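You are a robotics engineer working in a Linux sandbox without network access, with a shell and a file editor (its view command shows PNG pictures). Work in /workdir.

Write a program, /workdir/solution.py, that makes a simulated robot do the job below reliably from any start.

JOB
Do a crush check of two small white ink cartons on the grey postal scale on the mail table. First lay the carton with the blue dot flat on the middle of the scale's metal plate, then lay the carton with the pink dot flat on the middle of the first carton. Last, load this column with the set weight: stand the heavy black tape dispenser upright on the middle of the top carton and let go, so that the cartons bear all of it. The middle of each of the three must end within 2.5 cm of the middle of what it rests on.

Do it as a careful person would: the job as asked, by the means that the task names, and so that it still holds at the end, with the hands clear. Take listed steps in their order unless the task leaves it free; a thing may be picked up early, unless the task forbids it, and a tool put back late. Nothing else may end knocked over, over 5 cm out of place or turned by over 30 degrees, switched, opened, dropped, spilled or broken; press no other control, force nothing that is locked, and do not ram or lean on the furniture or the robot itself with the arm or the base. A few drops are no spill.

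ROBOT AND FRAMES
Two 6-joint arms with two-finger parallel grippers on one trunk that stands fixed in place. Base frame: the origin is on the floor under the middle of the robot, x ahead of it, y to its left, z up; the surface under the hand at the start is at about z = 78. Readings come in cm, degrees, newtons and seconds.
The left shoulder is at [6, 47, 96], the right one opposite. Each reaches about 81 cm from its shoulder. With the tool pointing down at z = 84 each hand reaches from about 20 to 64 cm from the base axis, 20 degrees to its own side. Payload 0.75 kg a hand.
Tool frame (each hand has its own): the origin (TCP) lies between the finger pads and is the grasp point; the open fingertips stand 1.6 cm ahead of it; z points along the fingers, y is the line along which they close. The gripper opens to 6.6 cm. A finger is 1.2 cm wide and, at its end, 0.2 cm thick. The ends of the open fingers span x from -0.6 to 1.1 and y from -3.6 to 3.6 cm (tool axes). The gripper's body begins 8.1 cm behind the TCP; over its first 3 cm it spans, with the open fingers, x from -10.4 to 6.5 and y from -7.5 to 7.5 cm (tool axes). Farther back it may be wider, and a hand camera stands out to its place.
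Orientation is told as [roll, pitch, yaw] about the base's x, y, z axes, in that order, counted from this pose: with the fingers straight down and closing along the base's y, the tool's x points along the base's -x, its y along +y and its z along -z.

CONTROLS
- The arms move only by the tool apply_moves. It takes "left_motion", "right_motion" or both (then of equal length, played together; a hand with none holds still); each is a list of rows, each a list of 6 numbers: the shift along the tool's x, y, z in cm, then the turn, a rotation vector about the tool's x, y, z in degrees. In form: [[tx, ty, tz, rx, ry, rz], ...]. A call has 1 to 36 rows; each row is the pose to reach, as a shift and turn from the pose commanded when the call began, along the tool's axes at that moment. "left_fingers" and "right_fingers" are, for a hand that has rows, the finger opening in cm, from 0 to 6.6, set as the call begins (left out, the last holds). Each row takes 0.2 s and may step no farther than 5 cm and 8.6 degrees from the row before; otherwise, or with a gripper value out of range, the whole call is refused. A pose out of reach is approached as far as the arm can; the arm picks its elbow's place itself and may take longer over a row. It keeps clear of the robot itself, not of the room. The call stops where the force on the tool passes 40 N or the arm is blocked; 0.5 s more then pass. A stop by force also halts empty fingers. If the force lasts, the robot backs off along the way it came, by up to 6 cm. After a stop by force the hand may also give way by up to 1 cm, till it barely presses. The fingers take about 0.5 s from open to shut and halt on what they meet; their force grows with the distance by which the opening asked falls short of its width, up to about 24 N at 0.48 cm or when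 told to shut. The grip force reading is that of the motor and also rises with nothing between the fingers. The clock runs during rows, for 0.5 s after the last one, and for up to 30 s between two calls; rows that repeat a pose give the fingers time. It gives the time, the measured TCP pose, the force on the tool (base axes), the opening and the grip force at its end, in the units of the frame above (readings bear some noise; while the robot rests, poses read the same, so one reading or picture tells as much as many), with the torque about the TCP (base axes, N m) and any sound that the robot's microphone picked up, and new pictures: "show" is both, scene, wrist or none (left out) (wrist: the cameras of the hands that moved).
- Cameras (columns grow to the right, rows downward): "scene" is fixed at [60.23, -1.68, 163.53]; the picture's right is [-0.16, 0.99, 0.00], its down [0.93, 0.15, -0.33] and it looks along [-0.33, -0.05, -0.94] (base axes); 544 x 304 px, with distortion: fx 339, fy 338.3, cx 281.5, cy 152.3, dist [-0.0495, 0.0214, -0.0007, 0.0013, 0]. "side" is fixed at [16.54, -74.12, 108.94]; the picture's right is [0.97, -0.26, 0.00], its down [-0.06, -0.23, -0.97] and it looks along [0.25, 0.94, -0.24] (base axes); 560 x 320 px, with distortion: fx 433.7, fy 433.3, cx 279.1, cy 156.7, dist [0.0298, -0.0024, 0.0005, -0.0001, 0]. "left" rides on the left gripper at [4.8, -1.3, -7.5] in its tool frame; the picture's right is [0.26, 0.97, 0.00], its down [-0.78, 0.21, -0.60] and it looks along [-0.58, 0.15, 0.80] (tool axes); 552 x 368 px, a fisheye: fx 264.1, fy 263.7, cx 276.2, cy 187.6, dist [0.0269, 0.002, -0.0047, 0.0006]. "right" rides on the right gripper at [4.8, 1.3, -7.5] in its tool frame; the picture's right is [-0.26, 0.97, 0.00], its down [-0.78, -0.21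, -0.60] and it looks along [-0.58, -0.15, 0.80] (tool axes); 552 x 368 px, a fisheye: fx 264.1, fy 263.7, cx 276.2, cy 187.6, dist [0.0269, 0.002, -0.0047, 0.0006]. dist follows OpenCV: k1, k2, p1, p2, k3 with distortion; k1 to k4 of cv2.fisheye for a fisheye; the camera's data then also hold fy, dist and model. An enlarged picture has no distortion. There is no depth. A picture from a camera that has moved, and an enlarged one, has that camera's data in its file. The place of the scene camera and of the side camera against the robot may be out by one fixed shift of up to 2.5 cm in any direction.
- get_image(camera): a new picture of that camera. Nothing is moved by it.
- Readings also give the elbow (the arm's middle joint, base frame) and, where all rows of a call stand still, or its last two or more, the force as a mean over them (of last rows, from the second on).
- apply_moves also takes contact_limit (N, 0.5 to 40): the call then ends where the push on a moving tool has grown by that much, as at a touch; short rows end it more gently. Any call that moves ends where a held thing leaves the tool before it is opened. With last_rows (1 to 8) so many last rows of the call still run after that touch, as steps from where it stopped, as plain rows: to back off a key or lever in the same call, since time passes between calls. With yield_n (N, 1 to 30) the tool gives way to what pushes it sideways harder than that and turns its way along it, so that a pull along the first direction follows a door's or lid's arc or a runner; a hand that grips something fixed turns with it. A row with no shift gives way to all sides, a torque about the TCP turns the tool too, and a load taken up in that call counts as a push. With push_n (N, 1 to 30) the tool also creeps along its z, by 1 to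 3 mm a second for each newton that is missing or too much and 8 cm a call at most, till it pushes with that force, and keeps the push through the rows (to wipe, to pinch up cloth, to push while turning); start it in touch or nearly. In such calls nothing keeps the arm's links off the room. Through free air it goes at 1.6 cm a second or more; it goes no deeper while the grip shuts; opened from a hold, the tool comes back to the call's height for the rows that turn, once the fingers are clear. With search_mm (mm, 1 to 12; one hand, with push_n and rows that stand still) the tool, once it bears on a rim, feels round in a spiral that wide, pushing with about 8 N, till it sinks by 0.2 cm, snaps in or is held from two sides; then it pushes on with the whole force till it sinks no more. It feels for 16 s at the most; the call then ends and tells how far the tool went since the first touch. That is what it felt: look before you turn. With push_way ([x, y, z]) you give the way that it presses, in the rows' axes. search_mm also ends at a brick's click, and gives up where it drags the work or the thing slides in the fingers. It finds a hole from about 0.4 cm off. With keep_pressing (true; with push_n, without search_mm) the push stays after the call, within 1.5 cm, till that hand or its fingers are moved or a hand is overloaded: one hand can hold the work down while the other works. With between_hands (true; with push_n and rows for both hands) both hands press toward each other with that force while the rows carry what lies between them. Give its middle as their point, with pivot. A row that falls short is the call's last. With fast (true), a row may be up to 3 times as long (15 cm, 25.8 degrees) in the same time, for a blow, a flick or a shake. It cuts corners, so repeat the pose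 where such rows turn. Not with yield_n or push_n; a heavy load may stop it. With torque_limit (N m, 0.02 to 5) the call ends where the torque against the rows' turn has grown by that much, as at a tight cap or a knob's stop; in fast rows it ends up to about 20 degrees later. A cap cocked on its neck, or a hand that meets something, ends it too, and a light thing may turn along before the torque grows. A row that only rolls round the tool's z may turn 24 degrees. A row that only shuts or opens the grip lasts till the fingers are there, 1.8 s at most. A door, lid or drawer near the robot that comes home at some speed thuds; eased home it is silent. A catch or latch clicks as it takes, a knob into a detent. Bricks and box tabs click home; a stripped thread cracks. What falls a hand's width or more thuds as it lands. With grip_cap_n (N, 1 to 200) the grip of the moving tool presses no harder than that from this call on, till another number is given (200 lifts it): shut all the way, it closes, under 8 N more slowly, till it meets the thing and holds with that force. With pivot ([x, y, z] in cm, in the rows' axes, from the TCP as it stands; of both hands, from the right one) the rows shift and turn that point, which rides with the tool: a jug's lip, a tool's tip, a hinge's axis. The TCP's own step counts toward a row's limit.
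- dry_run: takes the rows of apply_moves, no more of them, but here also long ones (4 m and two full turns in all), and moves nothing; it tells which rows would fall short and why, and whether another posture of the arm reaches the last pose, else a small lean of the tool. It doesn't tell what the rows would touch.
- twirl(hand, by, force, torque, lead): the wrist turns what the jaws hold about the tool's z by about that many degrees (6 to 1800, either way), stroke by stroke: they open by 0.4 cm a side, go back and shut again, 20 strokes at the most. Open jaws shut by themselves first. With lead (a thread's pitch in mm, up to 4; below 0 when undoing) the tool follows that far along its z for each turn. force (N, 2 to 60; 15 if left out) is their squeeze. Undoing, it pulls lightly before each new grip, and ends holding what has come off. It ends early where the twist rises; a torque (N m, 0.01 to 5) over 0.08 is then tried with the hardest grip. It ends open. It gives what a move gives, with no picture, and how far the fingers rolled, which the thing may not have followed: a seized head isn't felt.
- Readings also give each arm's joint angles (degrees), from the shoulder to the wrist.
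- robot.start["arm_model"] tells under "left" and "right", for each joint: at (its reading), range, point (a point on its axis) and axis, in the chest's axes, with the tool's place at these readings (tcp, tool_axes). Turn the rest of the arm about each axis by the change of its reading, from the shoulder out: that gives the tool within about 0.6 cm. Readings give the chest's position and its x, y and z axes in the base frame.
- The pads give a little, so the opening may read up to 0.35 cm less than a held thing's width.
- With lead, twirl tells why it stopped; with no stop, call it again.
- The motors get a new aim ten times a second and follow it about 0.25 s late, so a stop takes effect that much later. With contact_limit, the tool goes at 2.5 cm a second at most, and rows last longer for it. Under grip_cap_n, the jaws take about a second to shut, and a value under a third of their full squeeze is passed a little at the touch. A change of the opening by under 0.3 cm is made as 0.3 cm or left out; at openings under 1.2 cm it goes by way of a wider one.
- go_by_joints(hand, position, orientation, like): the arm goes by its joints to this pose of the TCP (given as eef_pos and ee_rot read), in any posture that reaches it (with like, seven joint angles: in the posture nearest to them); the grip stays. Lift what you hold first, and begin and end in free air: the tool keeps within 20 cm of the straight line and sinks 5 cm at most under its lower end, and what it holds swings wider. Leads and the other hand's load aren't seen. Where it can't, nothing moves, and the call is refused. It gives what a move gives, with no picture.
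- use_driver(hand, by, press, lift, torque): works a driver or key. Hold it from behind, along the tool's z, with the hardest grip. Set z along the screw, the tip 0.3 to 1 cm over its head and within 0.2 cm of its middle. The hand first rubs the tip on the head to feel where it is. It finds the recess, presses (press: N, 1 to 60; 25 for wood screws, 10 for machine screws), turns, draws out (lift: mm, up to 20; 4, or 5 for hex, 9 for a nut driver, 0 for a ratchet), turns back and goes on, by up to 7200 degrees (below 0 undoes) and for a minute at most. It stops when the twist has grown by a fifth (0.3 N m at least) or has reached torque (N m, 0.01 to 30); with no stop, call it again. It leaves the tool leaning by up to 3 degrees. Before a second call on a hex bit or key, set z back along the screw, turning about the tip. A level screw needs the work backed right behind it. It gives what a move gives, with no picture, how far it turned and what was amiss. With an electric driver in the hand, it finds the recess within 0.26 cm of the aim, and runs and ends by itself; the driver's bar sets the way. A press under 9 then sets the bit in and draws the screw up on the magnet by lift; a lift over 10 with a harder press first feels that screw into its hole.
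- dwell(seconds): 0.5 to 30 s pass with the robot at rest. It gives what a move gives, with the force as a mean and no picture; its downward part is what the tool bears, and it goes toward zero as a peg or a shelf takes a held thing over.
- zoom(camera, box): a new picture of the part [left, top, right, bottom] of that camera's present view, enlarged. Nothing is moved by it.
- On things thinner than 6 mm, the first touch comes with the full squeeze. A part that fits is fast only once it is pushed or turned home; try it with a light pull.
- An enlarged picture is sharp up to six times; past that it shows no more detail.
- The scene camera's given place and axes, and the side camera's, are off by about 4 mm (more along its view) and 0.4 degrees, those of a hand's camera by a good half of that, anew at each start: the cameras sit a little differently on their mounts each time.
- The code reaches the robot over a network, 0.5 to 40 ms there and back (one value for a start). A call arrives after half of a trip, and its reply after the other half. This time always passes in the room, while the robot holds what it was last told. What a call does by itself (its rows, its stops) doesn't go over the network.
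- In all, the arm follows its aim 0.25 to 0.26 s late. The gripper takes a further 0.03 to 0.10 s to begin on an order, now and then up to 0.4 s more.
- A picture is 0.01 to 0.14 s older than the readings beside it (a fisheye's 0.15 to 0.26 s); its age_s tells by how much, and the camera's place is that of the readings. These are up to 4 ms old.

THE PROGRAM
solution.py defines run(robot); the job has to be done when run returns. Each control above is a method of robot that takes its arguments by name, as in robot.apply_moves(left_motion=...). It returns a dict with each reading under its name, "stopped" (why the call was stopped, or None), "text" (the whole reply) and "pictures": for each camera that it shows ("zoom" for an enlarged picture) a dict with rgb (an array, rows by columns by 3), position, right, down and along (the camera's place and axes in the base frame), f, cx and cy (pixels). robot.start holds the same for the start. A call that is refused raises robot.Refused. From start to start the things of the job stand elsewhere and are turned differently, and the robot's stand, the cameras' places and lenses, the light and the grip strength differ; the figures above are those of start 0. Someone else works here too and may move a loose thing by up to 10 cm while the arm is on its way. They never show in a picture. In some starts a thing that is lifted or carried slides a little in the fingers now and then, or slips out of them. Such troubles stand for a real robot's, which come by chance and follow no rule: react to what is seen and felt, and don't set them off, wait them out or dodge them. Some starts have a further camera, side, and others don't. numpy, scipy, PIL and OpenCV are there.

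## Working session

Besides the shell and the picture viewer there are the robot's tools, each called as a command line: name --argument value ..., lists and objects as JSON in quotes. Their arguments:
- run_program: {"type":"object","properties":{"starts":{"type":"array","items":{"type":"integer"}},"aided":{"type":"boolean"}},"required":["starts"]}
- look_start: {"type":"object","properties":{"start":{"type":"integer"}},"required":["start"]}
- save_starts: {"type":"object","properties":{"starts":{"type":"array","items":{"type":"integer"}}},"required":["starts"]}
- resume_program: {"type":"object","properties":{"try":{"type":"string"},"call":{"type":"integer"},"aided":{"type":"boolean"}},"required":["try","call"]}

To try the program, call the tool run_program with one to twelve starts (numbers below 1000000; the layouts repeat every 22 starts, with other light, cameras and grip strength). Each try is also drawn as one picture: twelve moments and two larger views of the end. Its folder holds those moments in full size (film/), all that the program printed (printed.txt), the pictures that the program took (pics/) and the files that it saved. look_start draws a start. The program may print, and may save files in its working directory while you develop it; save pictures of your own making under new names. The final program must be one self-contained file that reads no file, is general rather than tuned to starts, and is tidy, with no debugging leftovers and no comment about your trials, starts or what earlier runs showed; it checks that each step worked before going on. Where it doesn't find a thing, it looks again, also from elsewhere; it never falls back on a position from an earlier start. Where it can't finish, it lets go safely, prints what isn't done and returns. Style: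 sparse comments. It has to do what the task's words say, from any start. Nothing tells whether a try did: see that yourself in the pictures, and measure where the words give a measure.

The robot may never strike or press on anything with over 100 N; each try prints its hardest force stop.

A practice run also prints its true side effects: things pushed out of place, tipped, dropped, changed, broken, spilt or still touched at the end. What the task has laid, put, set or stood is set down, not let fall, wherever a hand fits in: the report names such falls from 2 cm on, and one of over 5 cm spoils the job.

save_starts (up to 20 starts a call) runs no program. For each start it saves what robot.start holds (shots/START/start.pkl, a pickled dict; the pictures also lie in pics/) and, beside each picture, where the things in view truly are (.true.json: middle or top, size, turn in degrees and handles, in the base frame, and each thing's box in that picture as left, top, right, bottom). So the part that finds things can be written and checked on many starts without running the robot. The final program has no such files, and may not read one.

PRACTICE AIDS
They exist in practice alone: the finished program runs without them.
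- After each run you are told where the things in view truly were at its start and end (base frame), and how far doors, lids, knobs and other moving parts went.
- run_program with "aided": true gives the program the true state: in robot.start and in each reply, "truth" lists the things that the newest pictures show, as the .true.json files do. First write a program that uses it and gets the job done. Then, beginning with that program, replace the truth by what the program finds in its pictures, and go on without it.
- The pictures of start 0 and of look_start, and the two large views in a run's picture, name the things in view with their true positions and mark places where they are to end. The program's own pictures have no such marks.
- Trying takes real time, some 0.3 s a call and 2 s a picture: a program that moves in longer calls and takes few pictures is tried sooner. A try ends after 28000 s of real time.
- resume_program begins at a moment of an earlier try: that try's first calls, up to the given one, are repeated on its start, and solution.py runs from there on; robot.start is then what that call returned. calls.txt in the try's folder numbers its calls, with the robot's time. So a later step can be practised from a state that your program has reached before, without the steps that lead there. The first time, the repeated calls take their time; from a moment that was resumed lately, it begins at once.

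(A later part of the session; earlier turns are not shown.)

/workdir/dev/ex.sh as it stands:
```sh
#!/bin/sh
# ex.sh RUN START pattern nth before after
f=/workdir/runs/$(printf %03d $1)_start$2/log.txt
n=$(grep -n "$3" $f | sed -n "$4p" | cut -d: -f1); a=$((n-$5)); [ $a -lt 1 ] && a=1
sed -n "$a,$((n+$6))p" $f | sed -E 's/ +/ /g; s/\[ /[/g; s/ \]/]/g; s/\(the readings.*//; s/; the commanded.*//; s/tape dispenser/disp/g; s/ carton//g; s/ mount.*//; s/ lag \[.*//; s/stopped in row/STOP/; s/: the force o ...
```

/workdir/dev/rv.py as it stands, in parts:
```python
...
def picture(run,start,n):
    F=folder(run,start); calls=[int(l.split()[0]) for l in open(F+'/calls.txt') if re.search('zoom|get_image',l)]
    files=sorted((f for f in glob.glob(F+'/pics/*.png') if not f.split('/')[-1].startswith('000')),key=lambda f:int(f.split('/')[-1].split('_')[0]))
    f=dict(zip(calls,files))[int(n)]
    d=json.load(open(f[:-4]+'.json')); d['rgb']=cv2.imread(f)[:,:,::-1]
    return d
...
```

```bash
cd /workdir/src; cat g_job.py
```

```text
# ---------------------------------------------------------------- the job

WORK_AREA = (24, 70, -48, 38)
FROM_SCENE = (5, 5, 0.7, 0.7, 0.7, 20)
FROM_HAND = (5, 5, 1.5, 3, 3, 20)


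def turned_like(thing, T, like):
    """A carton looks the same from both ends."""
    return T @ flat(0, 0, 0, 180) if isinstance(thing, Carton) and T[:3, 0] @ like[:3, 0] < 0 else T


class Job:
    def __init__(self, robot):
        self.link, self.room = Link(robot), Room()
        self.arms = [Arm(self.link, side) for side in ("left", "right")]
        self.scene, self.scene_shift = View(robot.start["pictures"]["scene"]), np.eye(4)
        self.stacker, self.plate, self.move, self.failed = None, None, None, []

    # -- getting about

    def drawn_in(self, arm, T, points):
        """The pose, moved as far as needed into reach and off the machines."""
        T = pose((min(0, self.room.back - 1.5 - apply(T, points)[:, 0].max()), 0, 0)) @ T
        for _ in range(3):
            stretch = arm.stretch(T)
            T = pose(unit(stretch * (1, 1, 0)) * min(0, REACH - np.linalg.norm(stretch))) @ T
        return T

    def crossing(self, arm, target):
        """Both ends of the lowest clear level way from above the tool to above the target."""
        points, droop = arm.open_hand, 0
        if arm.load:
            points, droop = np.vstack([points, apply(arm.held, arm.load.hull(2))]), 1.0 if arm.load.heavy else arm.swing
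        for level in np.arange(max(arm.tool[2, 3], target[2, 3]), 115, 0.5):
            start, end = (self.drawn_in(arm, raised(T, level - T[2, 3]), points) for T in (arm.upright, target))
            swept = np.vstack([apply(T, points) for T in between(start, end, np.linspace(0, 1, 3 + int(apart(start, end) / 2)))])
            if swept[:, 2].min() > TABLE + 1.4 and self.room.distance(swept - UP * droop, arm.load).min() > 2.2:
                return [start, end]
        raise Setback(f"no clear way for the {arm.side} hand")

    def travel(self, arm, target):
        way = self.crossing(arm, target)
        if arm.load is None:
            arm.move(way + [self.drawn_in(arm, target, arm.open_hand)], 3.5)
            return
        if way[0][2, 3] > arm.tool[2, 3] + 0.5 and not arm.rise(way[0]):
            raise Setback(f"the {arm.side} arm does not get the {arm.load.name} up")
        arm.check_grip()
        arm.move(way[1:], 2.0)
        arm.check_grip()

    def hover(self, arm, hold, thing):
        """Go above and behind a hold, where the hand's camera has the whole thing in view."""
        height = thing.look_height + 5
        back = unit(hold[:3, 0] * (1, 1, 0)) * (1.5 + height * np.hypot(*hold[:2, 2]) / abs(hold[2, 2]))
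        T = pose(back + UP * height) @ level_shift(thing.pose, pose(apply(hold, TIP))) @ hold
        while self.room.distance(apply(T, arm.open_hand)).min() < 2:
            T = raised(T, 1)
        self.work_with(arm)
        self.travel(arm, T)

    def park(self, arms):
        for arm in arms:
            rest = fingers_at(25, 45 * np.sign(arm.shoulder[1]), 103, 0, 0)
            if apart(arm.tool, rest) > 5:
                arm.anchor()
                high = self.drawn_in(arm, raised(arm.tool, max(0, 101 - arm.tool[2, 3])), arm.open_hand)
                arm.move([high, rest], 4)

    def work_with(self, arm):
        self.park([other for other in self.arms if other is not arm])
        arm.anchor()

    # -- looking

    def spot(self, view, thing, area):
        """A sure sighting of the thing within the area, on the table or on another thing; or None."""
        places = [(area, TABLE)]
        if thing is not self.room.scale:
            places += [(round_about(other.pose, other.size[0] / 2 + 3), other.top()[2, 3]) for other in self.room.bearers(thing)]
        best = None
        for place, z in sorted(places, key=lambda place: 0 if thing.pose is None else abs(place[1] - thing.pose[2, 3])):
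            seen = search(view, thing, place, z, FROM_HAND if view.near else FROM_SCENE)
            if seen and seen.quality > (best.quality if best else thing.sure) and abs(seen.pose[2, 3] - z) < 2.4:
                best = seen
                if best.quality > thing.sure + 0.15:
                    break
        return best

    def scene_view(self, points):
        """The scene camera's view, enlarged round the points."""
        view = View(self.link.picture("scene", self.scene.box_round(apply(inv(self.scene_shift), points), 0)))
        view.move(self.scene_shift)
        return view

    def overviews(self):
        """Sets of views of the table: first from the scene camera, then from the hands."""
        x0, x1, y0, y1 = WORK_AREA
        self.park(self.arms)
        views = [self.scene_view(box_points((x0, y, TABLE), (x1, y + 42, TABLE + 6), 99)) for y in np.linspace(y0, y1 - 42, 3)]
        yield views
        left, right = self.arms
        for arm, x, y, heading in ((left, 32, 0, -10), (left, 40, 16, -20), (right, 32, -20, 0), (right, 42, -8, 20),
                                   (right, 44, -28, 10), (right, 22, -16, 20), (left, 22, 6, -25), (left, 28, 24, -10)):
            self.work_with(arm)
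            self.travel(arm, fingers_at(x, y, 99, heading, 0))
            yield [arm.look()]

    def resting(self, view, thing, T):
        """Where a thing seen from afar must be on its line of sight to rest on something."""
        if thing is self.room.scale:
            return levelled(T, TABLE)
        sight = T[:3, 3] - view.position
        for z in sorted([TABLE] + [other.top()[2, 3] for other in self.room.bearers(thing)], reverse=True):
            point = view.position + sight * (z - view.position[2]) / sight[2]
            if abs(self.room.floor(thing, point) - z) < 0.5:
                return flat(*point, yaw_of(T))
        return levelled(T, TABLE)

    def survey(self, needed):
        """Look for all lost things till the needed ones are found."""
        for views in self.overviews():
            for thing in self.room.things:
                sightings = [(seen, view) for view in views if thing.lost and (seen := self.spot(view, thing, WORK_AREA))]
                if sightings:
                    seen, view = max(sightings, key=lambda pair: pair[0].quality * pair[0].shown)
                    self.room.found(thing, self.resting(view, thing, seen.pose))
            if not any(thing.lost for thing in needed):
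                return
        raise Setback("not found: " + ", ".join(thing.name for thing in needed if thing.lost))

    def find_plate(self):
        """Measure the scale from close by, which also tells the scene camera's true place."""
        room, scale = self.room, self.room.scale
        arm = min(self.arms, key=lambda arm: np.linalg.norm(arm.shoulder - scale.pose[:3, 3]))
        room.bound()
        self.work_with(arm)
        for x, z in ((-13, 17), (-15, 21), (-10, 20)):
            self.travel(arm, scale.pose @ fingers_at(x, 0, z, 0, 0))
            view = arm.look()
            seen = self.spot(view, scale, scale.surroundings(12))
            if seen and apart(seen.pose, scale.pose) < 7:
                break
        else:
            scale.lost = True
            raise Setback("the scale is not where it seemed to be")
        measured = levelled(arm.straighten(view, seen.pose, yaw_of(scale.pose)))
        shift = level_shift(measured, scale.pose)
        self.scene_shift = shift @ self.scene_shift
        for thing in room.others(scale):
            thing.pose = shift @ thing.pose
        scale.pose, self.plate, self.stacker = measured, measured, arm
        room.bound()

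    @staticmethod
    def measured(arm, view, thing, seen):
        """The pose of a thing seen from close by. It corrects the hand's error at the same time."""
        T = turned_like(thing, seen.pose, thing.pose)
        unmoved = apart(T, thing.pose) < 2.5 and abs(wrapped(yaw_of(T) - yaw_of(thing.pose))) < 9
        T = arm.straighten(view, T, yaw_of(thing.pose) if unmoved else None)
        return T if tilt_of(T) > 7 else levelled(T)

    def sight(self, view, thing):
        """A sure sighting of the thing near its last place, level or leaning; or None."""
        seen = self.spot(view, thing, thing.surroundings(14))
        if isinstance(thing, Carton) and (seen is None or seen.quality < thing.certain):
            aslant = search_aslant(view, thing, thing.surroundings(6), thing.pose[2, 3] + 1)
            if aslant and aslant.quality > (seen.quality if seen else thing.sure) + 0.1:
                return aslant
        return seen

    def inspect(self, arm, thing):
        """Find the thing from the hand above it, and its neighbours in the same picture."""
        room, view = self.room, arm.look()
        seen = self.sight(view, thing)
        if seen is None or seen.quality < 0.7:
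            # An enlarged picture is exposed for what it shows.
            closer = self.sight(arm.look(apply((seen or thing).pose, thing.hull())), thing)
            seen = max(filter(None, (seen, closer)), key=lambda seen: seen.quality, default=None)
        if seen is None or (apart(seen.pose, thing.pose) > 4 and seen.quality < 0.7):
            thing.lost = True
            raise Setback(f"the {thing.name} is not where it was")
        thing.pose, thing.fell = self.measured(arm, view, thing, seen), False
        scale = room.scale
        bare = view.without(apply(other.pose, other.hull()) for other in room.others(scale))
        plate = max((fit(bare, scale, guess, guess, (1, 1, 0.3, 0.7, 0.7, 2)) for guess in near(scale.pose)[:3]),
                    key=lambda plate: round(plate.rim, 1))
        over = thing in room.above(scale)
        if plate.shown > (0.15 if over else 0.3) and plate.rim > 0.75 and apart(plate.pose, scale.pose) < 2.5:
            room.correct(scale, levelled(plate.pose), but=thing)
        elif over and plate.shown > 0.15 and plate.rim < 0.5:
            scale.lost = thing.lost = True
        for other in room.loose():
            if other is not thing and not other.lost and apart(other.pose, thing.pose) < 22 and not room.above(other):
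                self.refresh(view, other)

    @staticmethod
    def refresh(view, thing):
        seen = fit(view, thing, thing.pose, thing.pose, (1, 1, 0.3, 0.7, 0.7, 2))
        if seen.shown > 0.6 and seen.quality < thing.sure:
            seen = search(view, thing, thing.surroundings(12), thing.pose[2, 3], (5, 5, 0.5, 1, 1, 20))
        if seen and seen.shown > 0.3 and seen.quality > thing.sure + 0.1:
            thing.pose = levelled(turned_like(thing, seen.pose, thing.pose))

    @staticmethod
    def measure_load(arm):
        """Find where the held thing now sits in the fingers. False if the picture doesn't tell."""
        thing = arm.load
        for enlarged in (None, apply(arm.tool @ arm.held, thing.hull())):
            view = arm.look(enlarged)
            for turns, least in (((0,), 0.5), (thing.swings, 0.75)):
                guesses = [raised(arm.tool @ pose(turn=(0, turn, 0)) @ arm.held, -slid)
                           for turn in turns for slid in np.arange(0, thing.lip - 0.5, 0.7)]
                seen = best_fit(view, thing, guesses, (1, 1, 1, 3, 3, 2))
                if seen and seen.quality > least:
                    arm.held = pinched(inv(arm.tool) @ seen.pose)
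                    return True
        return False

    def check_support(self, support):
        """See from the scene camera whether what is to bear the held thing has been moved."""
        x0, x1, y0, y1 = area = support.surroundings(14)
        z = support.pose[2, 3]
        view = self.scene_view(np.vstack([box_points((x0, y0, z), (x1, y1, z + 3), 99), apply(support.pose, 1.6 * support.hull())]))
        seen = search(view, support, area, z, FROM_SCENE)
        if seen and seen.quality > support.sure and apart(self.resting(view, support, seen.pose), support.pose) > 1.8:
            support.lost = self.room.scale.lost = True
            raise Setback(f"the {support.name} has been moved")

    # -- handling

    def planner(self, arms):
        return Planner(self.room, arms, self.stacker, self.failed)

    def plan(self, arm=None):
        """The next move, by the arm that is already there unless the other does it much better."""
        move = self.planner(self.arms).next_move()
        if move is None:
            for thing in self.room.loose():
                thing.lost = not self.room.above(thing)
            self.room.scale.lost = True
            raise Setback(f"no way to take the {self.room.loose()[0].name}")
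        if arm not in (None, move.arm):
            own = self.planner([arm]).next_move()
            if own and own.cost < move.cost + 2.5:
                return own
        return move

    def approach(self):
        """Bring a hand over the next thing, and settle the move by what is seen from there."""
        move = self.plan()
        for _ in range(4):
            arm, thing = move.arm, move.thing
            hold = thing.pose @ move.grip
            self.failed.append(hold)
            self.hover(arm, hold, thing)
            self.inspect(arm, thing)
            self.failed.pop()
            if not self.room.loose():
                return None
            move = self.plan(arm)
            if move.arm is arm and move.thing is thing and apart(thing.pose @ move.grip, hold) < 5:
                return move
        raise Setback(f"no steady view of the {thing.name}")

    def line_up(self, move):
        """Measure the thing from just above the hold. Gives the tool's pose at the hold."""
        arm, thing = move.arm, move.thing
        above = thing.off(thing.pose @ move.grip, thing.look_height)
        arm.move(self.crossing(arm, raised(above, 2)) + [above], 1.5)
        arm.settle(above, (0.5, 0.3, 0.5))
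        view = arm.look(apply(thing.pose, thing.hull()))
        seen = best_fit(view, thing, near(thing.pose), (2, 2, 1, 2, 2, 4))
        if seen is None or seen.quality < thing.sure or apart(seen.pose, thing.pose) > 1.2:
            self.failed.append(thing.pose @ move.grip)
            raise Setback(f"the {thing.name} has shifted")
        thing.pose = self.measured(arm, view, thing, seen)
        return thing.pose @ move.grip

    def take(self, move):
        arm, thing, target = move.arm, move.thing, self.line_up(move)
        lip = thing.lip - apply(move.grip, TIP)[2]
        arm.settle(thing.off(target, lip + 0.8), (0.4, 0.12, 0.4))
        for height in np.arange(lip - 0.9, -1, -1.4).clip(0):
            arm.move([thing.off(target, height)], 0.6, learn=height > 0)
            if (arm.tool - target)[:3, 3] @ thing.pose[:3, 2] - height > 0.65:
                self.failed.append(target)
                raise Setback(f"the fingers are held up at the {thing.name}")
        arm.settle(target, (0.4, 0.25, 0.25), 2)
        held = pinched(inv(arm.tool) @ thing.pose)
        arm.fingers(0)
        if not arm.grips():
            self.failed.append(target)
            raise Setback(f"the fingers missed the {thing.name}")
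        arm.load, arm.held, arm.unloaded_lag, self.move = thing, held, arm.lag.copy(), move
        if not self.lift(arm):
            self.lower_and_let_go(arm)
            self.failed.append(target)
            raise Setback(f"the {thing.name} is too heavy for the {arm.side} arm there")
        arm.check_grip()
        self.measure_load(arm)
        if arm.holds_barely() or tilt_of(inv(held) @ arm.held) > 10:
            self.lower_and_let_go(arm)
            raise Setback(f"the {thing.name} has slid in the fingers")

    def lift(self, arm):
        """Raise the load a little. It is first slid clear of the machines and, if heavy, near enough to the shoulder."""
        thing = arm.load
        hold = self.room.way_out(thing, thing.pose) @ arm.tool
        if apart(hold, arm.tool) > 0.3:
            arm.move([hold], 0.7, learn=False)
        outward = flat(0, 0, 0, arm.bearing(hold[:3, 3]))[:3, 0]
        for _ in range(3):
            if thing.heavy and arm.lever(hold) > arm.strength:
                slides = list(self.planner([arm]).slides(arm, thing, hold @ arm.held, inv(arm.held)))
                if slides:
                    hold, arm.lag = max(slides, key=lambda slide: slide[0])[1] @ hold, arm.unloaded_lag.copy()
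                    arm.move([raised(hold, 0.3)], 0.7, learn=False)
            arm.lag = arm.unloaded_lag + thing.heavy * arm.heavy_lag
            # Going a little outward keeps the frictions of shoulder and elbow from adding up in the force reading.
            if arm.rise(pose(1.8 * UP + 0.3 * outward) @ hold):
                return True
            arm.strength = min(arm.strength, arm.lever(hold)) - 2
        return False

    def set_down(self, move):
        arm, thing, room = move.arm, move.thing, self.room
        support = room.support(thing) if move.kind == "stack" else None
        goal, height = move.goal, 2.6 if support and thing.heavy else 1.8
        if support:
            room.correct(room.scale, self.plate, but=thing)
            goal = flat(*support.top()[:3, 3], yaw_of(goal))
            self.travel(arm, pose((-11, -11 * np.sign(arm.shoulder[1]), height)) @ arm.holding(goal))
            self.check_support(support)
            if arm.holds_barely() if self.measure_load(arm) else arm.swing > 0:
                move.tries += 2
                raise Setback(f"the {thing.name} has slid in the fingers")
        self.travel(arm, raised(arm.holding(goal), height))
        if not self.land(arm, goal):
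            for other in [support] if support else room.loose():
                other.lost = other is not thing
            move.goal = levelled(thing.pose)
            raise Setback(f"the place for the {thing.name} is not as it was seen")
        down = arm.tool
        self.let_go(arm)
        if support:
            self.hover(arm, down, thing)
            self.inspect(arm, thing)
            # Heights are hard to tell from above, so an odd one is checked from afar.
            thing.lost |= abs(thing.pose[2, 3] - support.top()[2, 3]) > 1.2
            self.scene_shift = level_shift(room.scale.pose, self.plate) @ self.scene_shift
            self.plate = room.scale.pose

    def land(self, arm, goal):
        """Lower the load onto the goal. False if nothing bears it at that height."""
        thing = arm.load
        clear = 1.2 if self.measure_load(arm) else thing.lip - 0.6 + arm.swing
        down = arm.holding(goal)
        clear += goal[2, 3] - apply(down @ arm.held, thing.hull())[:, 2].min()
        gap = arm.tool[2, 3] - down[2, 3]
        if thing.heavy:
            clear = min(clear, gap)
        if clear > 0.7:
            arm.move([raised(down, max(clear, gap)), raised(down, clear)], 0.7)
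            arm.settle(raised(down, clear), (0.3, 0.3, 9), 3)
        if not arm.touch_down(down, 2.0):
            return False
        if arm.tool[2, 3] < down[2, 3] + 1.1:
            return True
        doubt = 1.1 if self.measure_load(arm) else thing.lip - 0.6
        return arm.tool[2, 3] < arm.holding(goal)[2, 3] + doubt

    def let_go(self, arm):
        thing, rests = arm.load, levelled(arm.tool @ arm.held)
        arm.lag = arm.unloaded_lag
        arm.ease()
        arm.fingers(FULL_OPEN)
        thing.pose, thing.fell, arm.load = levelled(rests, self.room.floor(thing, rests[:3, 3])), False, None
        arm.move([raised(arm.tool, thing.look_height)], 0.7)

    def pull(self, move):
        arm, thing, target = move.arm, move.thing, self.line_up(move)
        self.failed.append(target)
        arm.fingers(0)
        arm.move([raised(target, 1.2)], 0.7)
        arm.settle(raised(target, 1.2), (0.2, 0.2, 0.3), 3)
        touches = arm.touch_down(target, 0.6)
        pressing = raised(target, arm.tool[2, 3] - target[2, 3] - (0.7 if touches else 0.2))
        shift = level_shift(move.goal, thing.pose)
        arm.move([shift @ pressing], 0.6, learn=False)
        thing.pose = shift @ thing.pose
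        arm.move([raised(arm.tool, 4)], 1)
        arm.fingers(FULL_OPEN)

    def put_aside(self, arm):
        """Set the load on free table, right below if there is room."""
        thing, room, tries = arm.load, self.room, self.move.tries
        thing.pose = levelled(arm.tool @ arm.held)
        free = room.distance(apply(levelled(thing.pose, TABLE), thing.hull(1.5)), thing).min() > 1 and thing.pose[0, 3] > room.front + 3
        move = None if free or tries > 5 else self.planner([arm]).relay(thing, room.support(thing), {arm: [(inv(arm.held), 0)]})
        if move is None:
            self.lower_and_let_go(arm)
        else:
            self.move, move.tries = move, max(tries, 3)
            self.set_down(move)

    def lower_and_let_go(self, arm):
        thing, down = arm.load, arm.holding(levelled(arm.tool @ arm.held, TABLE))
        for _ in range(8):
            with suppress(Setback):
                arm.touch_down(down, 2.5)
                if arm.swing > 0 and arm.tool[2, 3] > down[2, 3] + 1.2:
                    self.lay_flat(arm, down)
                break
        self.let_go(arm)
        thing.fell = True

    def lay_flat(self, arm, down):
        """A carton that has swung down touches with one end first. Turn it level round that end."""
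        x, _, z = apply(inv(arm.held), PADS)
        radius, away = np.hypot(abs(x) + arm.load.size[0] / 2, z), np.sign(x) * (down @ arm.held)[:3, 0]
        angles = np.linspace(np.arcsin(min(0.97, (arm.tool[2, 3] - down[2, 3] + z) / radius)), np.arcsin(z / radius), 10)
        arc = [pose(radius * (np.cos(a) - np.cos(angles[-1])) * away + (radius * np.sin(a) - z) * UP) @ down for a in angles]
        shift = self.drawn_in(arm, arc[0], arm.open_hand) @ inv(arc[0])
        arm.move([raised(arm.tool, 1.5), raised(shift @ arc[0], 1.5)], 0.7, learn=False)
        for T in arc:
            arm.move([shift @ T], 0.7, learn=False)
            if arm.tool[2, 3] > T[2, 3] + 1.5:
                return

    # -- the whole

    def advance(self):
        """Do one step. True when the column stands."""
        room, move = self.room, self.move
        if move and move.arm.load:
            move.tries += 1
            if move.tries < 3 and (move.kind != "stack" or room.seated(room.support(move.thing))):
                self.set_down(move)
            else:
                self.put_aside(move.arm)
        if room.scale.lost or self.plate is None:
            self.plate = None
            self.survey([room.scale])
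            self.find_plate()
        if any(thing.lost for thing in room.layers):
            self.survey(room.layers)
        move = self.approach() if room.loose() else None
        if move is None:
            return True
        print(f"{move.kind}: {move.thing.name}, {move.arm.side} hand")
        if move.kind == "pull":
            self.pull(move)
        else:
            self.take(move)
            self.set_down(move)
        return False

    def recover(self):
        """Get the hands into free air, knowing what they hold."""
        for arm in self.arms:
            thing = arm.load
            if thing and not arm.grips():
                if arm.pinches():
                    self.lower_and_let_go(arm)
                thing.pose, thing.lost, thing.fell = levelled(arm.tool @ arm.held, TABLE), True, True
                arm.load, arm.lag = None, arm.unloaded_lag
            if arm.load is None and arm.pinches():
                arm.fingers(FULL_OPEN)
            if arm.tool[2, 3] < 99 and not (arm.load and arm.load.heavy):
                arm.move([self.drawn_in(arm, raised(arm.upright, 2 if arm.load else 6), arm.open_hand)], 1.0)
                arm.anchor()
            if arm.load is None and arm.read("opening") < FULL_OPEN - 0.1:
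                arm.fingers(FULL_OPEN)

    def work(self):
        trouble, setbacks = False, 0
        for _ in range(40):
            try:
                if trouble:
                    self.recover()
                trouble = False
                if self.advance():
                    return
            except Setback as setback:
                print(setback)
                trouble, setbacks = True, setbacks + 1
                if setbacks > 14:
                    return

    def finish(self):
        """Empty the hands, take them clear and tell how far the job got."""
        steps = [self.recover] if self.room.loose() else []
        for arm in self.arms:
            steps += [lambda arm=arm: arm.load and self.put_aside(arm), lambda arm=arm: arm.load and self.lower_and_let_go(arm),
                      lambda arm=arm: arm.load or self.park([arm])]
        for step in steps:
            try:
                step()
            except Setback as setback:
                print(setback)
        loose = self.room.loose()
        print("not done: " + ", ".join(f"the {thing.name} is not in place" for thing in loose) if loose else "done")


def run(robot):
    job = Job(robot)
    try:
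        job.work()
    finally:
        job.finish()
```

resume_program --try "runs/031_start115" --call 133 --aided true

```text
start 115: the program ran to its end; ended at 264 s after 31 calls; force stops 0; side effects: none; picture: runs/036_start115/film.png
truly, at the start (base frame, cm): cyan ink box middle [36.8, -3.2, 79.2], turned 90.0 degrees; postal scale pan top [51.0, 12.0, 82.4], turned -90.0 degrees; magenta ink box middle [55.4, -4.9, 79.2], turned 90.0 degrees; tape dispenser middle [43.2, -19.1, 81.6], turned -180.0 degrees; disc duplicator check button middle [64.7, -22.3, 95.5], slid to -0.0 (shut 0.0, open 0.2); blunt pencil middle [52.0, -35.2, 78.4], turned -93.0 degrees; disc duplicator copy button middle [64.7, -19.0, 95.5], slid to -0.0 (shut 0.0, open 0.2); blunt pencil middle [55.0, -35.2, 78.4], turned -84.0 degrees; disc duplicator power switch middle [69.0, -22.0, 98.5], turned to -7.0 degrees (shut -7.0, open 7.0); postal scale unit switch middle [38.8, 5.0, 81.5], turned to -7.0 degrees (shut -7.0, open 7.0); postal scale tare button middle [38.8, 17.2, 81.3], slid to -0.0 (shut 0.0, open 0.2); postal scale power button middle [38.8, 19.8, 81.3], slid to -0.0 (shut 0.0, open 0.2); duplicator master tray middle [70.7, -16.0, 87.3], slid to 0.0 (shut 0.0, open 14.5); scale pan middle [51.0, 12.0, 82.1], slid to 0.05 (shut -0.1, open 0.7); postal scale middle [48.0, 12.0, 79.5], turned -90.0 degrees; duplicator copy tray middle [70.7, -16.0, 80.5], slid to 0.0 (shut 0.0, open 14.5)
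truly, at the end (base frame, cm): cyan ink box middle [51.4, 11.8, 83.5], turned 55.0 degrees; postal scale pan top [51.0, 12.0, 82.3], turned -90.0 degrees; magenta ink box middle [51.3, 12.0, 85.9], turned 54.0 degrees; tape dispenser middle [33.3, -3.4, 81.6], turned 149.0 degrees; postal scale unit switch middle [38.8, 5.0, 81.5], turned to -7.0 degrees (shut -7.0, open 7.0); postal scale tare button middle [38.8, 17.2, 81.3], slid to -0.0 (shut 0.0, open 0.2); postal scale middle [48.0, 12.0, 79.5], turned -90.0 degrees; scale pan middle [51.0, 12.0, 82.0], slid to 0.07 (shut -0.1, open 0.7); postal scale power button middle [38.8, 19.8, 81.3], slid to -0.0 (shut 0.0, open 0.2); mail table far left drawer middle [48.3, -7.3, 65.6], slid to 0.0 (shut 0.0, open 35.2); disc duplicator copy button middle [64.7, -19.0, 95.5], slid to -0.0 (shut 0.0, open 0.2); disc duplicator check button middle [64.7, -22.3, 95.5], slid to -0.0 (shut 0.0, open 0.2); blunt pencil middle [52.0, -35.2, 78.4], turned -93.0 degrees; duplicator master tray middle [70.7, -16.0, 87.3], slid to 0.0 (shut 0.0, open 14.5); duplicator copy tray middle [70.7, -16.0, 80.5], slid to 0.0 (shut 0.0, open 14.5); blunt pencil middle [55.0, -35.2, 78.4], turned -84.0 degrees
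truly, parts that move: disc duplicator check button slides from 0 (shut) to 2 (open) mm: -0 at the start, -0 to -0 on the way, -0 at the end; disc duplicator copy button slides from 0 (shut) to 2 (open) mm: -0 at the start, -0 to -0 on the way, -0 at the end; disc duplicator power switch turns from -7 (shut) to 7 (open) degrees: -7 at the start, -7 to -7 on the way, -7 at the end; postal scale unit switch turns from -7 (shut) to 7 (open) degrees: -7 at the start, -7 to -7 on the way, -7 at the end; postal scale tare button slides from 0 (shut) to 2 (open) mm: -0 at the start, -0 to -0 on the way, -0 at the end; postal scale power button slides from 0 (shut) to 2 (open) mm: -0 at the start, -0 to -0 on the way, -0 at the end; duplicator master tray slides from 0 (shut) to 145 (open) mm: 0 at the start, 0 to 0 on the way, 0 at the end; scale pan slides from -1 (shut) to 7 (open) mm: 0.5 at the start, 0.5 to 2.4 on the way, 0.7 at the end
```

```bash
cd /workdir/dev; ./ex.sh 36 115 "." 1 0 80; ls ../runs/036_start115 ../runs/036_start115/pics
```

```text
 #1 237.8s r 0r [24.85 -44.94 105.25] F[-6.6 -2.9 -8.4] o6.60 d35 
 #2 242.5s r 21r [29.96 -11.44 90.9] F[1.9 1.9 6.4] o6.60 d37 
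 #3 get_image 'right'}
 TRUTH [30.0, -8.9, 80.9] 150.0 90 3
 fingers 0
 #4 244.5s r 5r [29.91 -11.47 90.73] F[-0.3 -1.1 5.4] o0.00 d37 
 #5 246.8s r 9r [30.43 -11.34 85.62] F[1.4 2. 6.4] o0.00 d35 
 #6 247.9s r 3r [30.34 -11.26 85.89] F[-1.9 -0.2 -10.2] o0.00 d35 
 #7 249.5s r 5r [30.56 -11.23 84.09] F[1.2 3. 6.1] o0.00 d35 
 #8 get_image 'right'}
 TRUTH [30.0, -8.9, 80.9] 150.0 90 8
 #9 251.0s r 5r [31.25 -10.22 84.1] F[-8.9 -14.4 4.6] o0.00 d36 
 tip 3.5 4.6 [1.73 -3.77 4.55]
 #10 get_image 'right'}
 TRUTH [30.2, -8.6, 81.3] 150.0 84 10
 #11 252.4s r 4r [31.7 -9.26 84.57] F[-6.1 -11.6 1.7] o0.00 d37 
 tip 2.8 5.0 [1.65 -2.71 5.02]
 #12 get_image 'right'}
 TRUTH [30.6, -8.0, 81.9] 150.0 72 12
 #13 253.8s r 4r [31.74 -8.71 84.78] F[-6.1 -13.1 2.3] o0.00 d38 
 tip 2 5.5 [1.4 -2.22 5.23]
 #14 get_image 'right'}
 TRUTH [30.8, -7.6, 82.1] 150.0 66 14
 #15 255.1s r 4r [32.2 -7.63 85.41] F[-8. -10.8 1.6] o0.00 d39 
 tip 1.2 5.8 [1.25 -1.04 5.86]
 #16 get_image 'right'}
 TRUTH [31.3, -6.7, 82.5] 150.0 51 16
 #17 256.3s r 3r [32.8 -7.24 85.41] F[-7.8 -10.7 2.5] o0.00 d40 
 tip 0.4 5.9 [1.59 -0.42 5.86]
 #18 get_image 'right'}
 TRUTH [31.5, -6.4, 82.6] 150.0 47 18
 #19 257.7s r 4r [33.25 -6.56 85.53] F[-7.1 -12. 3.2] o0.00 d41 
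 tip -0.4 5.9 [1.64 0.4 5.98]
 #20 get_image 'right'}
 TRUTH [31.7, -6.0, 82.6] 150.0 41 20
 #21 259.0s r 4r [33.71 -5.62 85.62] F[-6.6 -11.8 3.2] o0.00 d42 
 tip -1.4 5.9 [1.57 1.45 6.07]
 #22 get_image 'right'}
 TRUTH [32.1, -5.4, 82.6] 150.0 33 22
 #23 260.4s r 4r [34.02 -4.66 85.96] F[-7.5 -10.1 1.6] o0.00 d43 
 tip -2.5 6.5 [1.35 2.43 6.41]
 #24 get_image 'right'}
 TRUTH [32.4, -4.8, 82.5] 150.0 24 24
 #25 262.0s r 5r [34.65 -3.87 87.28] F[-8.1 -13.3 0.6] o0.00 d44 
 tip -3.5 8 [1.5 3.43 7.73]
 #26 get_image 'right'}
 TRUTH [33.3, -3.4, 81.6] 149.0 0 26
 #27 264.4s r 9r [34.75 -3.9 90.24] F[0.2 -0.8 -8.5] o0.00 d45 
 tip -3.5 11 [1.62 3.44 10.68]
 #28 get_image 'right'}
 TRUTH [33.3, -3.4, 81.6] 149.0 0 28
real 75s
../runs/036_start115:
calls.txt
film
film.png
log.txt
pics
printed.txt
solution.py
views.pkl

../runs/036_start115/pics:
164_scene.json
164_scene.png
165_left.json
165_left.png
166_right.json
166_right.png
169_right.json
169_right.png
175_right.json
175_right.png
177_right.json
177_right.png
179_right.json
179_right.png
181_right.json
181_right.png
183_right.json
183_right.png
185_right.json
185_right.png
187_right.json
187_right.png
189_right.json
189_right.png
191_right.json
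191_right.png
193_right.json
193_right.png
196_right.json
196_right.png
```

View /workdir/runs/036_start115/film.png

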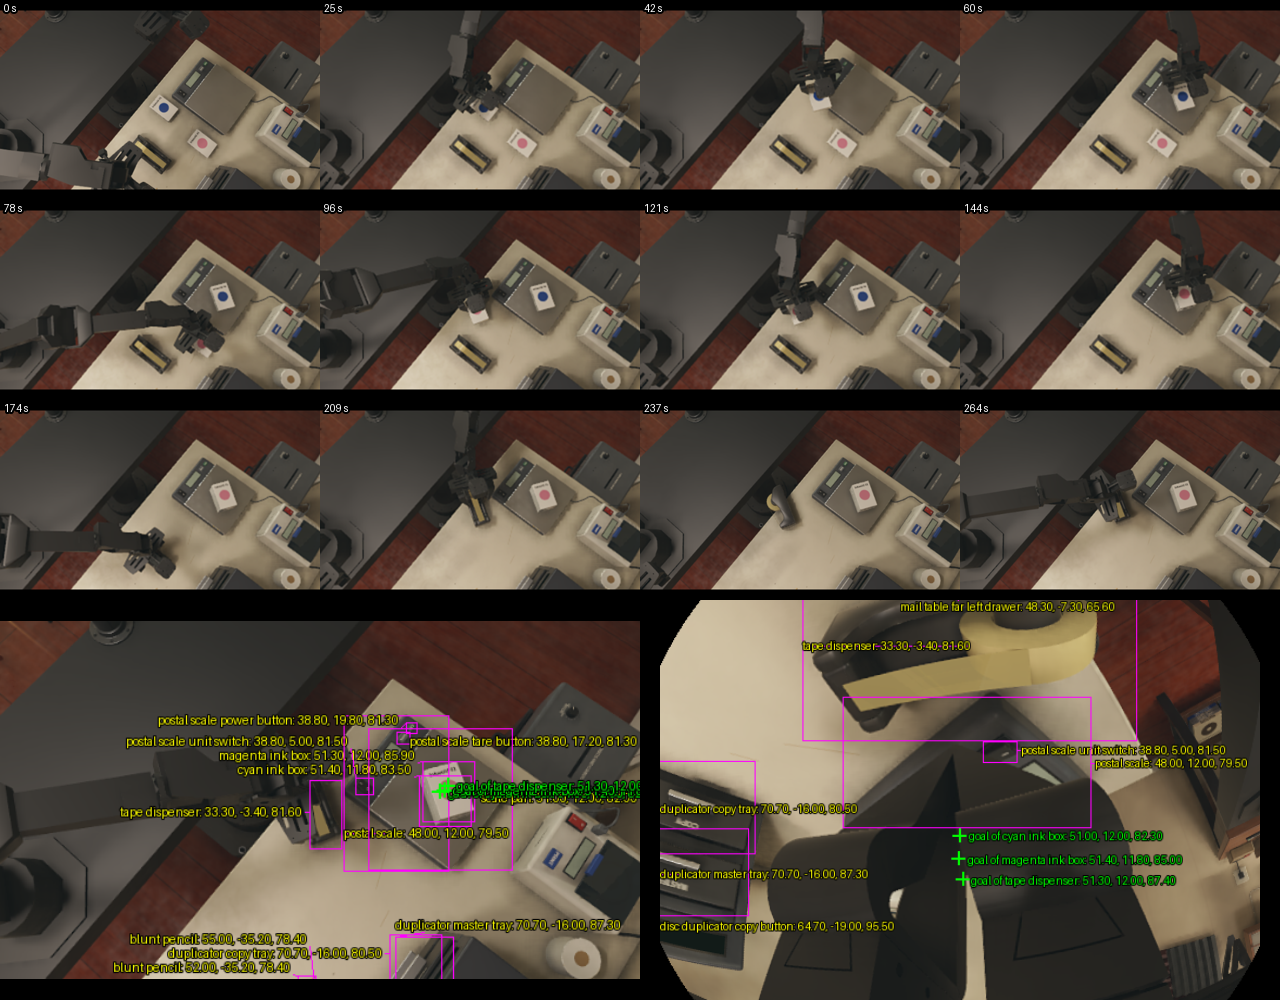

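```bash
cd /workdir/dev; cat rv.py; ./ex.sh 31 115 "#133 " 1 0 75 | grep -v " search" | cut -c1-90 | head -60; ls ../runs/031_start115/pics | grep png | sed -n 20,60p | tr '\n' ' '
```

```text
"""rebuild the views of a run: rv.view(run,start,call) -> View, record"""
from util import *
import re,os
def folder(run,start): return f'/workdir/runs/{int(run):03d}_start{start}'
def picture(run,start,n):
    F=folder(run,start); calls=[int(l.split()[0]) for l in open(F+'/calls.txt') if re.search('zoom|get_image',l)]
    files=sorted((f for f in glob.glob(F+'/pics/*.png') if not f.split('/')[-1].startswith('000')),key=lambda f:int(f.split('/')[-1].split('_')[0]))
    f=dict(zip(calls,files))[int(n)]
    d=json.load(open(f[:-4]+'.json')); d['rgb']=cv2.imread(f)[:,:,::-1]
    return d
def records(run,start): return {r['n']:r for r in pickle.load(open(folder(run,start)+'/views.pkl','rb'))}
def view(run,start,n):
    r=records(run,start)[int(n)]; v=View(picture(run,start,n),near=True); v.axes,v.position=r['axes'],r['position']
    v.hide_fingers(r['tool'],r['opening'])
    return v,r
def bgr(v,k=1): return cv2.resize(np.clip(v.rgb[:,:,::-1],0,255).astype(np.uint8),None,fx=k,fy=k,interpolation=cv2.INTER_CUBIC)
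def marked(v,th,T,k=1,gamma=1):
    im=bgr(v,k)
    if gamma!=1: im=(255*(im/255.)**gamma).astype(np.uint8)
    close=max(1.0,.07*v.pixels_per_cm(T[:3,3])); tr=Trace(v,th,T,3*close)
    if len(tr.points)<1: return im
    o,c=tr.nearest(3*close); good=(abs(o)<close)&(c>.01)
    for p,n,g in zip(tr.pixels,tr.names,good):
        cv2.circle(im,(int(((p[0]+.5)*k-.5)*16),int(((p[1]+.5)*k-.5)*16)),30 if g else 24,(0,255,0) if g else (0,0,255),-1,cv2.LINE_AA,4)
    return im
TH={'blue carton':things()['blue'],'pink carton':things()['pink'],'tape dispenser':things()['disp'],'scale':things()['scale']}
 #133 236.8s l 18r [25.22 44.9 104.74] F[11. -2.6 4.1] o6.58 d34 
 #134 zoom 'scene'
 #135 zoom 'scene'
 #136 zoom 'scene'
 #137 252.8s l 20r [31.61 0.96 100.57] F[-11.4 24.4 -8.3] o6.58 d59 
 #138 get_image 'left'}
 #139 258.4s l 11r [40.58 15.69 99.51] F[14.2 -13.3 1.7] o6.58 d53 
 #140 get_image 'left'}
 #141 266.1s l 14r [24.97 44.86 105.03] F[9.9 -1.6 5.1] o6.58 d34 
 #142 269.6s r 15r [32.46 -19.81 100.47] F[1.9 1. 5.9] o6.60 d45 
 #143 get_image 'right'}
 #144 274.4s r 11r [42.56 -8.06 100.26] F[-19. -20.9 -9.6] o6.60 d58 
 #145 get_image 'right'}
 #146 281.2s r 12r [44.59 -27.91 99.8] F[16.7 8.6 3.1] o6.60 d49 
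 #147 get_image 'right'}
 #148 286.1s r 14r [22.53 -16.04 100.74] F[7.3 12.8 3.4] o6.60 d42 
 #149 get_image 'right'}
 #150 292.2s r 13r [25.17 -44.85 104.46] F[3.9 2.2 -5.3] o6.60 d34 
 #151 296.6s l 19r [22.49 5.93 100.62] F[1.7 -2.2 6.9] o6.58 d51 
 #152 get_image 'left'}
 #153 301.9s l 12r [28.59 24.01 100.19] F[9.5 -12. 3.4] o6.58 d41 
 #154 get_image 'left'}
PRINT not found: disp
RECOVER
SURVEY
 #155 309.1s l 11r [25.3 45.02 104.87] F[10.7 -2.7 3.7] o6.58 d34 
 #156 zoom 'scene'
 #157 zoom 'scene'
 #158 zoom 'scene'
083_left.png 087_zoom.png 095_left.png 099_zoom.png 100_left.png 102_left.png 115_left.png 119_right.png 121_zoom.png 129_right.png 132_right.png 142_left.png 145_zoom.png 156_left.png 163_zoom.png 164_zoom.png 165_zoom.png 168_left.png 170_left.png 174_right.png 176_right.png 179_right.png 181_right.png 185_left.png 187_left.png 189_zoom.png 190_zoom.png 191_zoom.png 194_left.png 196_left.png 199_right.png 202_right.png 204_right.png 206_right.png 210_left.png 212_left.png 214_zoom.png 215_zoom.png 216_zoom.png 219_left.png 221_left.png 
```

```bash
cd /workdir/dev; cat > /tmp/v1.py <<'E'
from rv import *
ims=[]
for n in (135,138,143,149,152):
    im=np.ascontiguousarray(picture(31,115,n)['rgb'][:,:,::-1]); print(n,im.shape)
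    ims.append(cv2.resize(im,(552,368)))
ims.append(cv2.resize(cv2.imread('/workdir/runs/036_start115/pics/169_right.png'),(552,368)))
cv2.imwrite('/tmp/m.png',np.vstack([np.hstack(ims[:3]),np.hstack(ims[3:])]))
E
PYTHONPATH=/workdir/dev python3 /tmp/v1.py; cat util.py
```

```text
import json,glob,pickle,numpy as np,cv2,sys
from core import *
from cam import tile
np.set_printoptions(precision=2,suppress=True,linewidth=200)
NAMES={'blue':'cyan ink box','pink':'magenta ink box','disp':'tape dispenser','scale':'postal scale pan'}
def things(): return {'blue':Carton('blue',(-1.,0,1.)),'pink':Carton('pink',(1.,-1.,0.)),'disp':Dispenser('disp'),'scale':Scale('scale')}
def tpose(t):
    n=t['name']
    if 'ink' in n: return flat(*t['centre'][:2],t['centre'][2]-1.2,t['yaw']-90)
    if 'disp' in n: return flat(*t['centre'][:2],t['centre'][2]-3.6,t['yaw']+180)
    return flat(*t['top'][:2],78,t['yaw']+90)
def truth(s):
    T={}
    for f in glob.glob(f'/workdir/shots/{s%22}/pics/*.true.json')+glob.glob(f'/workdir/shots/{s%22+22}/pics/*.true.json'):
        for t in json.load(open(f))['things']: T[t['name']]=t
    return {k:tpose(T[n]) for k,n in NAMES.items()}
def draw(im,view,thing,T,k=1):
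    tr=Trace(view,thing,T,3)
    for p,n in zip(tr.pixels,tr.names):
        cv2.circle(im,(int(((p[0]+.5)*k-.5)*16),int(((p[1]+.5)*k-.5)*16)),14,{'mark':(0,0,255),'rim':(0,200,0)}.get(n,(255,0,255)),-1,cv2.LINE_AA,4)
    return im
def img(pic,k=1): return cv2.resize(np.ascontiguousarray(pic['rgb'][:,:,::-1]),None,fx=k,fy=k,interpolation=cv2.INTER_CUBIC)
def err(T,G,sym=False):
    d=difference(T,G)
    if sym and abs(d[5])+abs(d[4])+abs(d[3])>90: d=difference(T@flat(0,0,0,180),G)
    return d
class Group(Thing):
    def __init__(s,parts,O): s.parts=[(t,inv(O)@T) for t,T in parts]
    def edges(s,eye):
        out=[]
        for t,T in s.parts:
            for g in t.edges(apply(inv(T),eye)):
                out.append(Edges(g.name,apply(T,g.points),g.tangents@T[:3,:3].T,g.outward@T[:3,:3].T,g.inner,g.weight))
        return out
def fingers(view,tool,opening=6.6):
    for s in(-1,1):
        o=opening/2
        pts=[(x,s*(o+y),z) for x0,x1,y0,y1,z in [(-0.6,0.9,0,0.3,1.6),(-2.9,3.0,0.4,2.7,-4.0),(-2.5,2.5,0.5,2.7,-7)] for x in(x0,x1) for y in (y0,y1)]
        view.hide(apply(tool,pts))
def toolpose(st,h): return pose(st[h+'_eef_pos'],Rotation.from_euler('xyz',st[h+'_ee_rot'],degrees=True).as_rotvec(degrees=True))@TOOL_DOWNTraceback (most recent call last):
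  File "/tmp/v1.py", line 1, in <module>
    from rv import *
  File "/workdir/dev/rv.py", line 2, in <module>
    from util import *
  File "/workdir/dev/util.py", line 1, in <module>
    import json,glob,pickle,numpy as np,cv2,sys
ModuleNotFoundError: No module named 'cv2'
```

View /tmp/m.png

```text
The path /tmp/m.png does not exist. Please provide a valid path.
```

```bash
cd /workdir/dev; PYTHONPATH=/workdir/dev:$PYTHONPATH python3 /tmp/v1.py
```

```text
135 (307, 544, 3)
138 (368, 552, 3)
143 (368, 552, 3)
149 (368, 552, 3)
152 (368, 552, 3)
```

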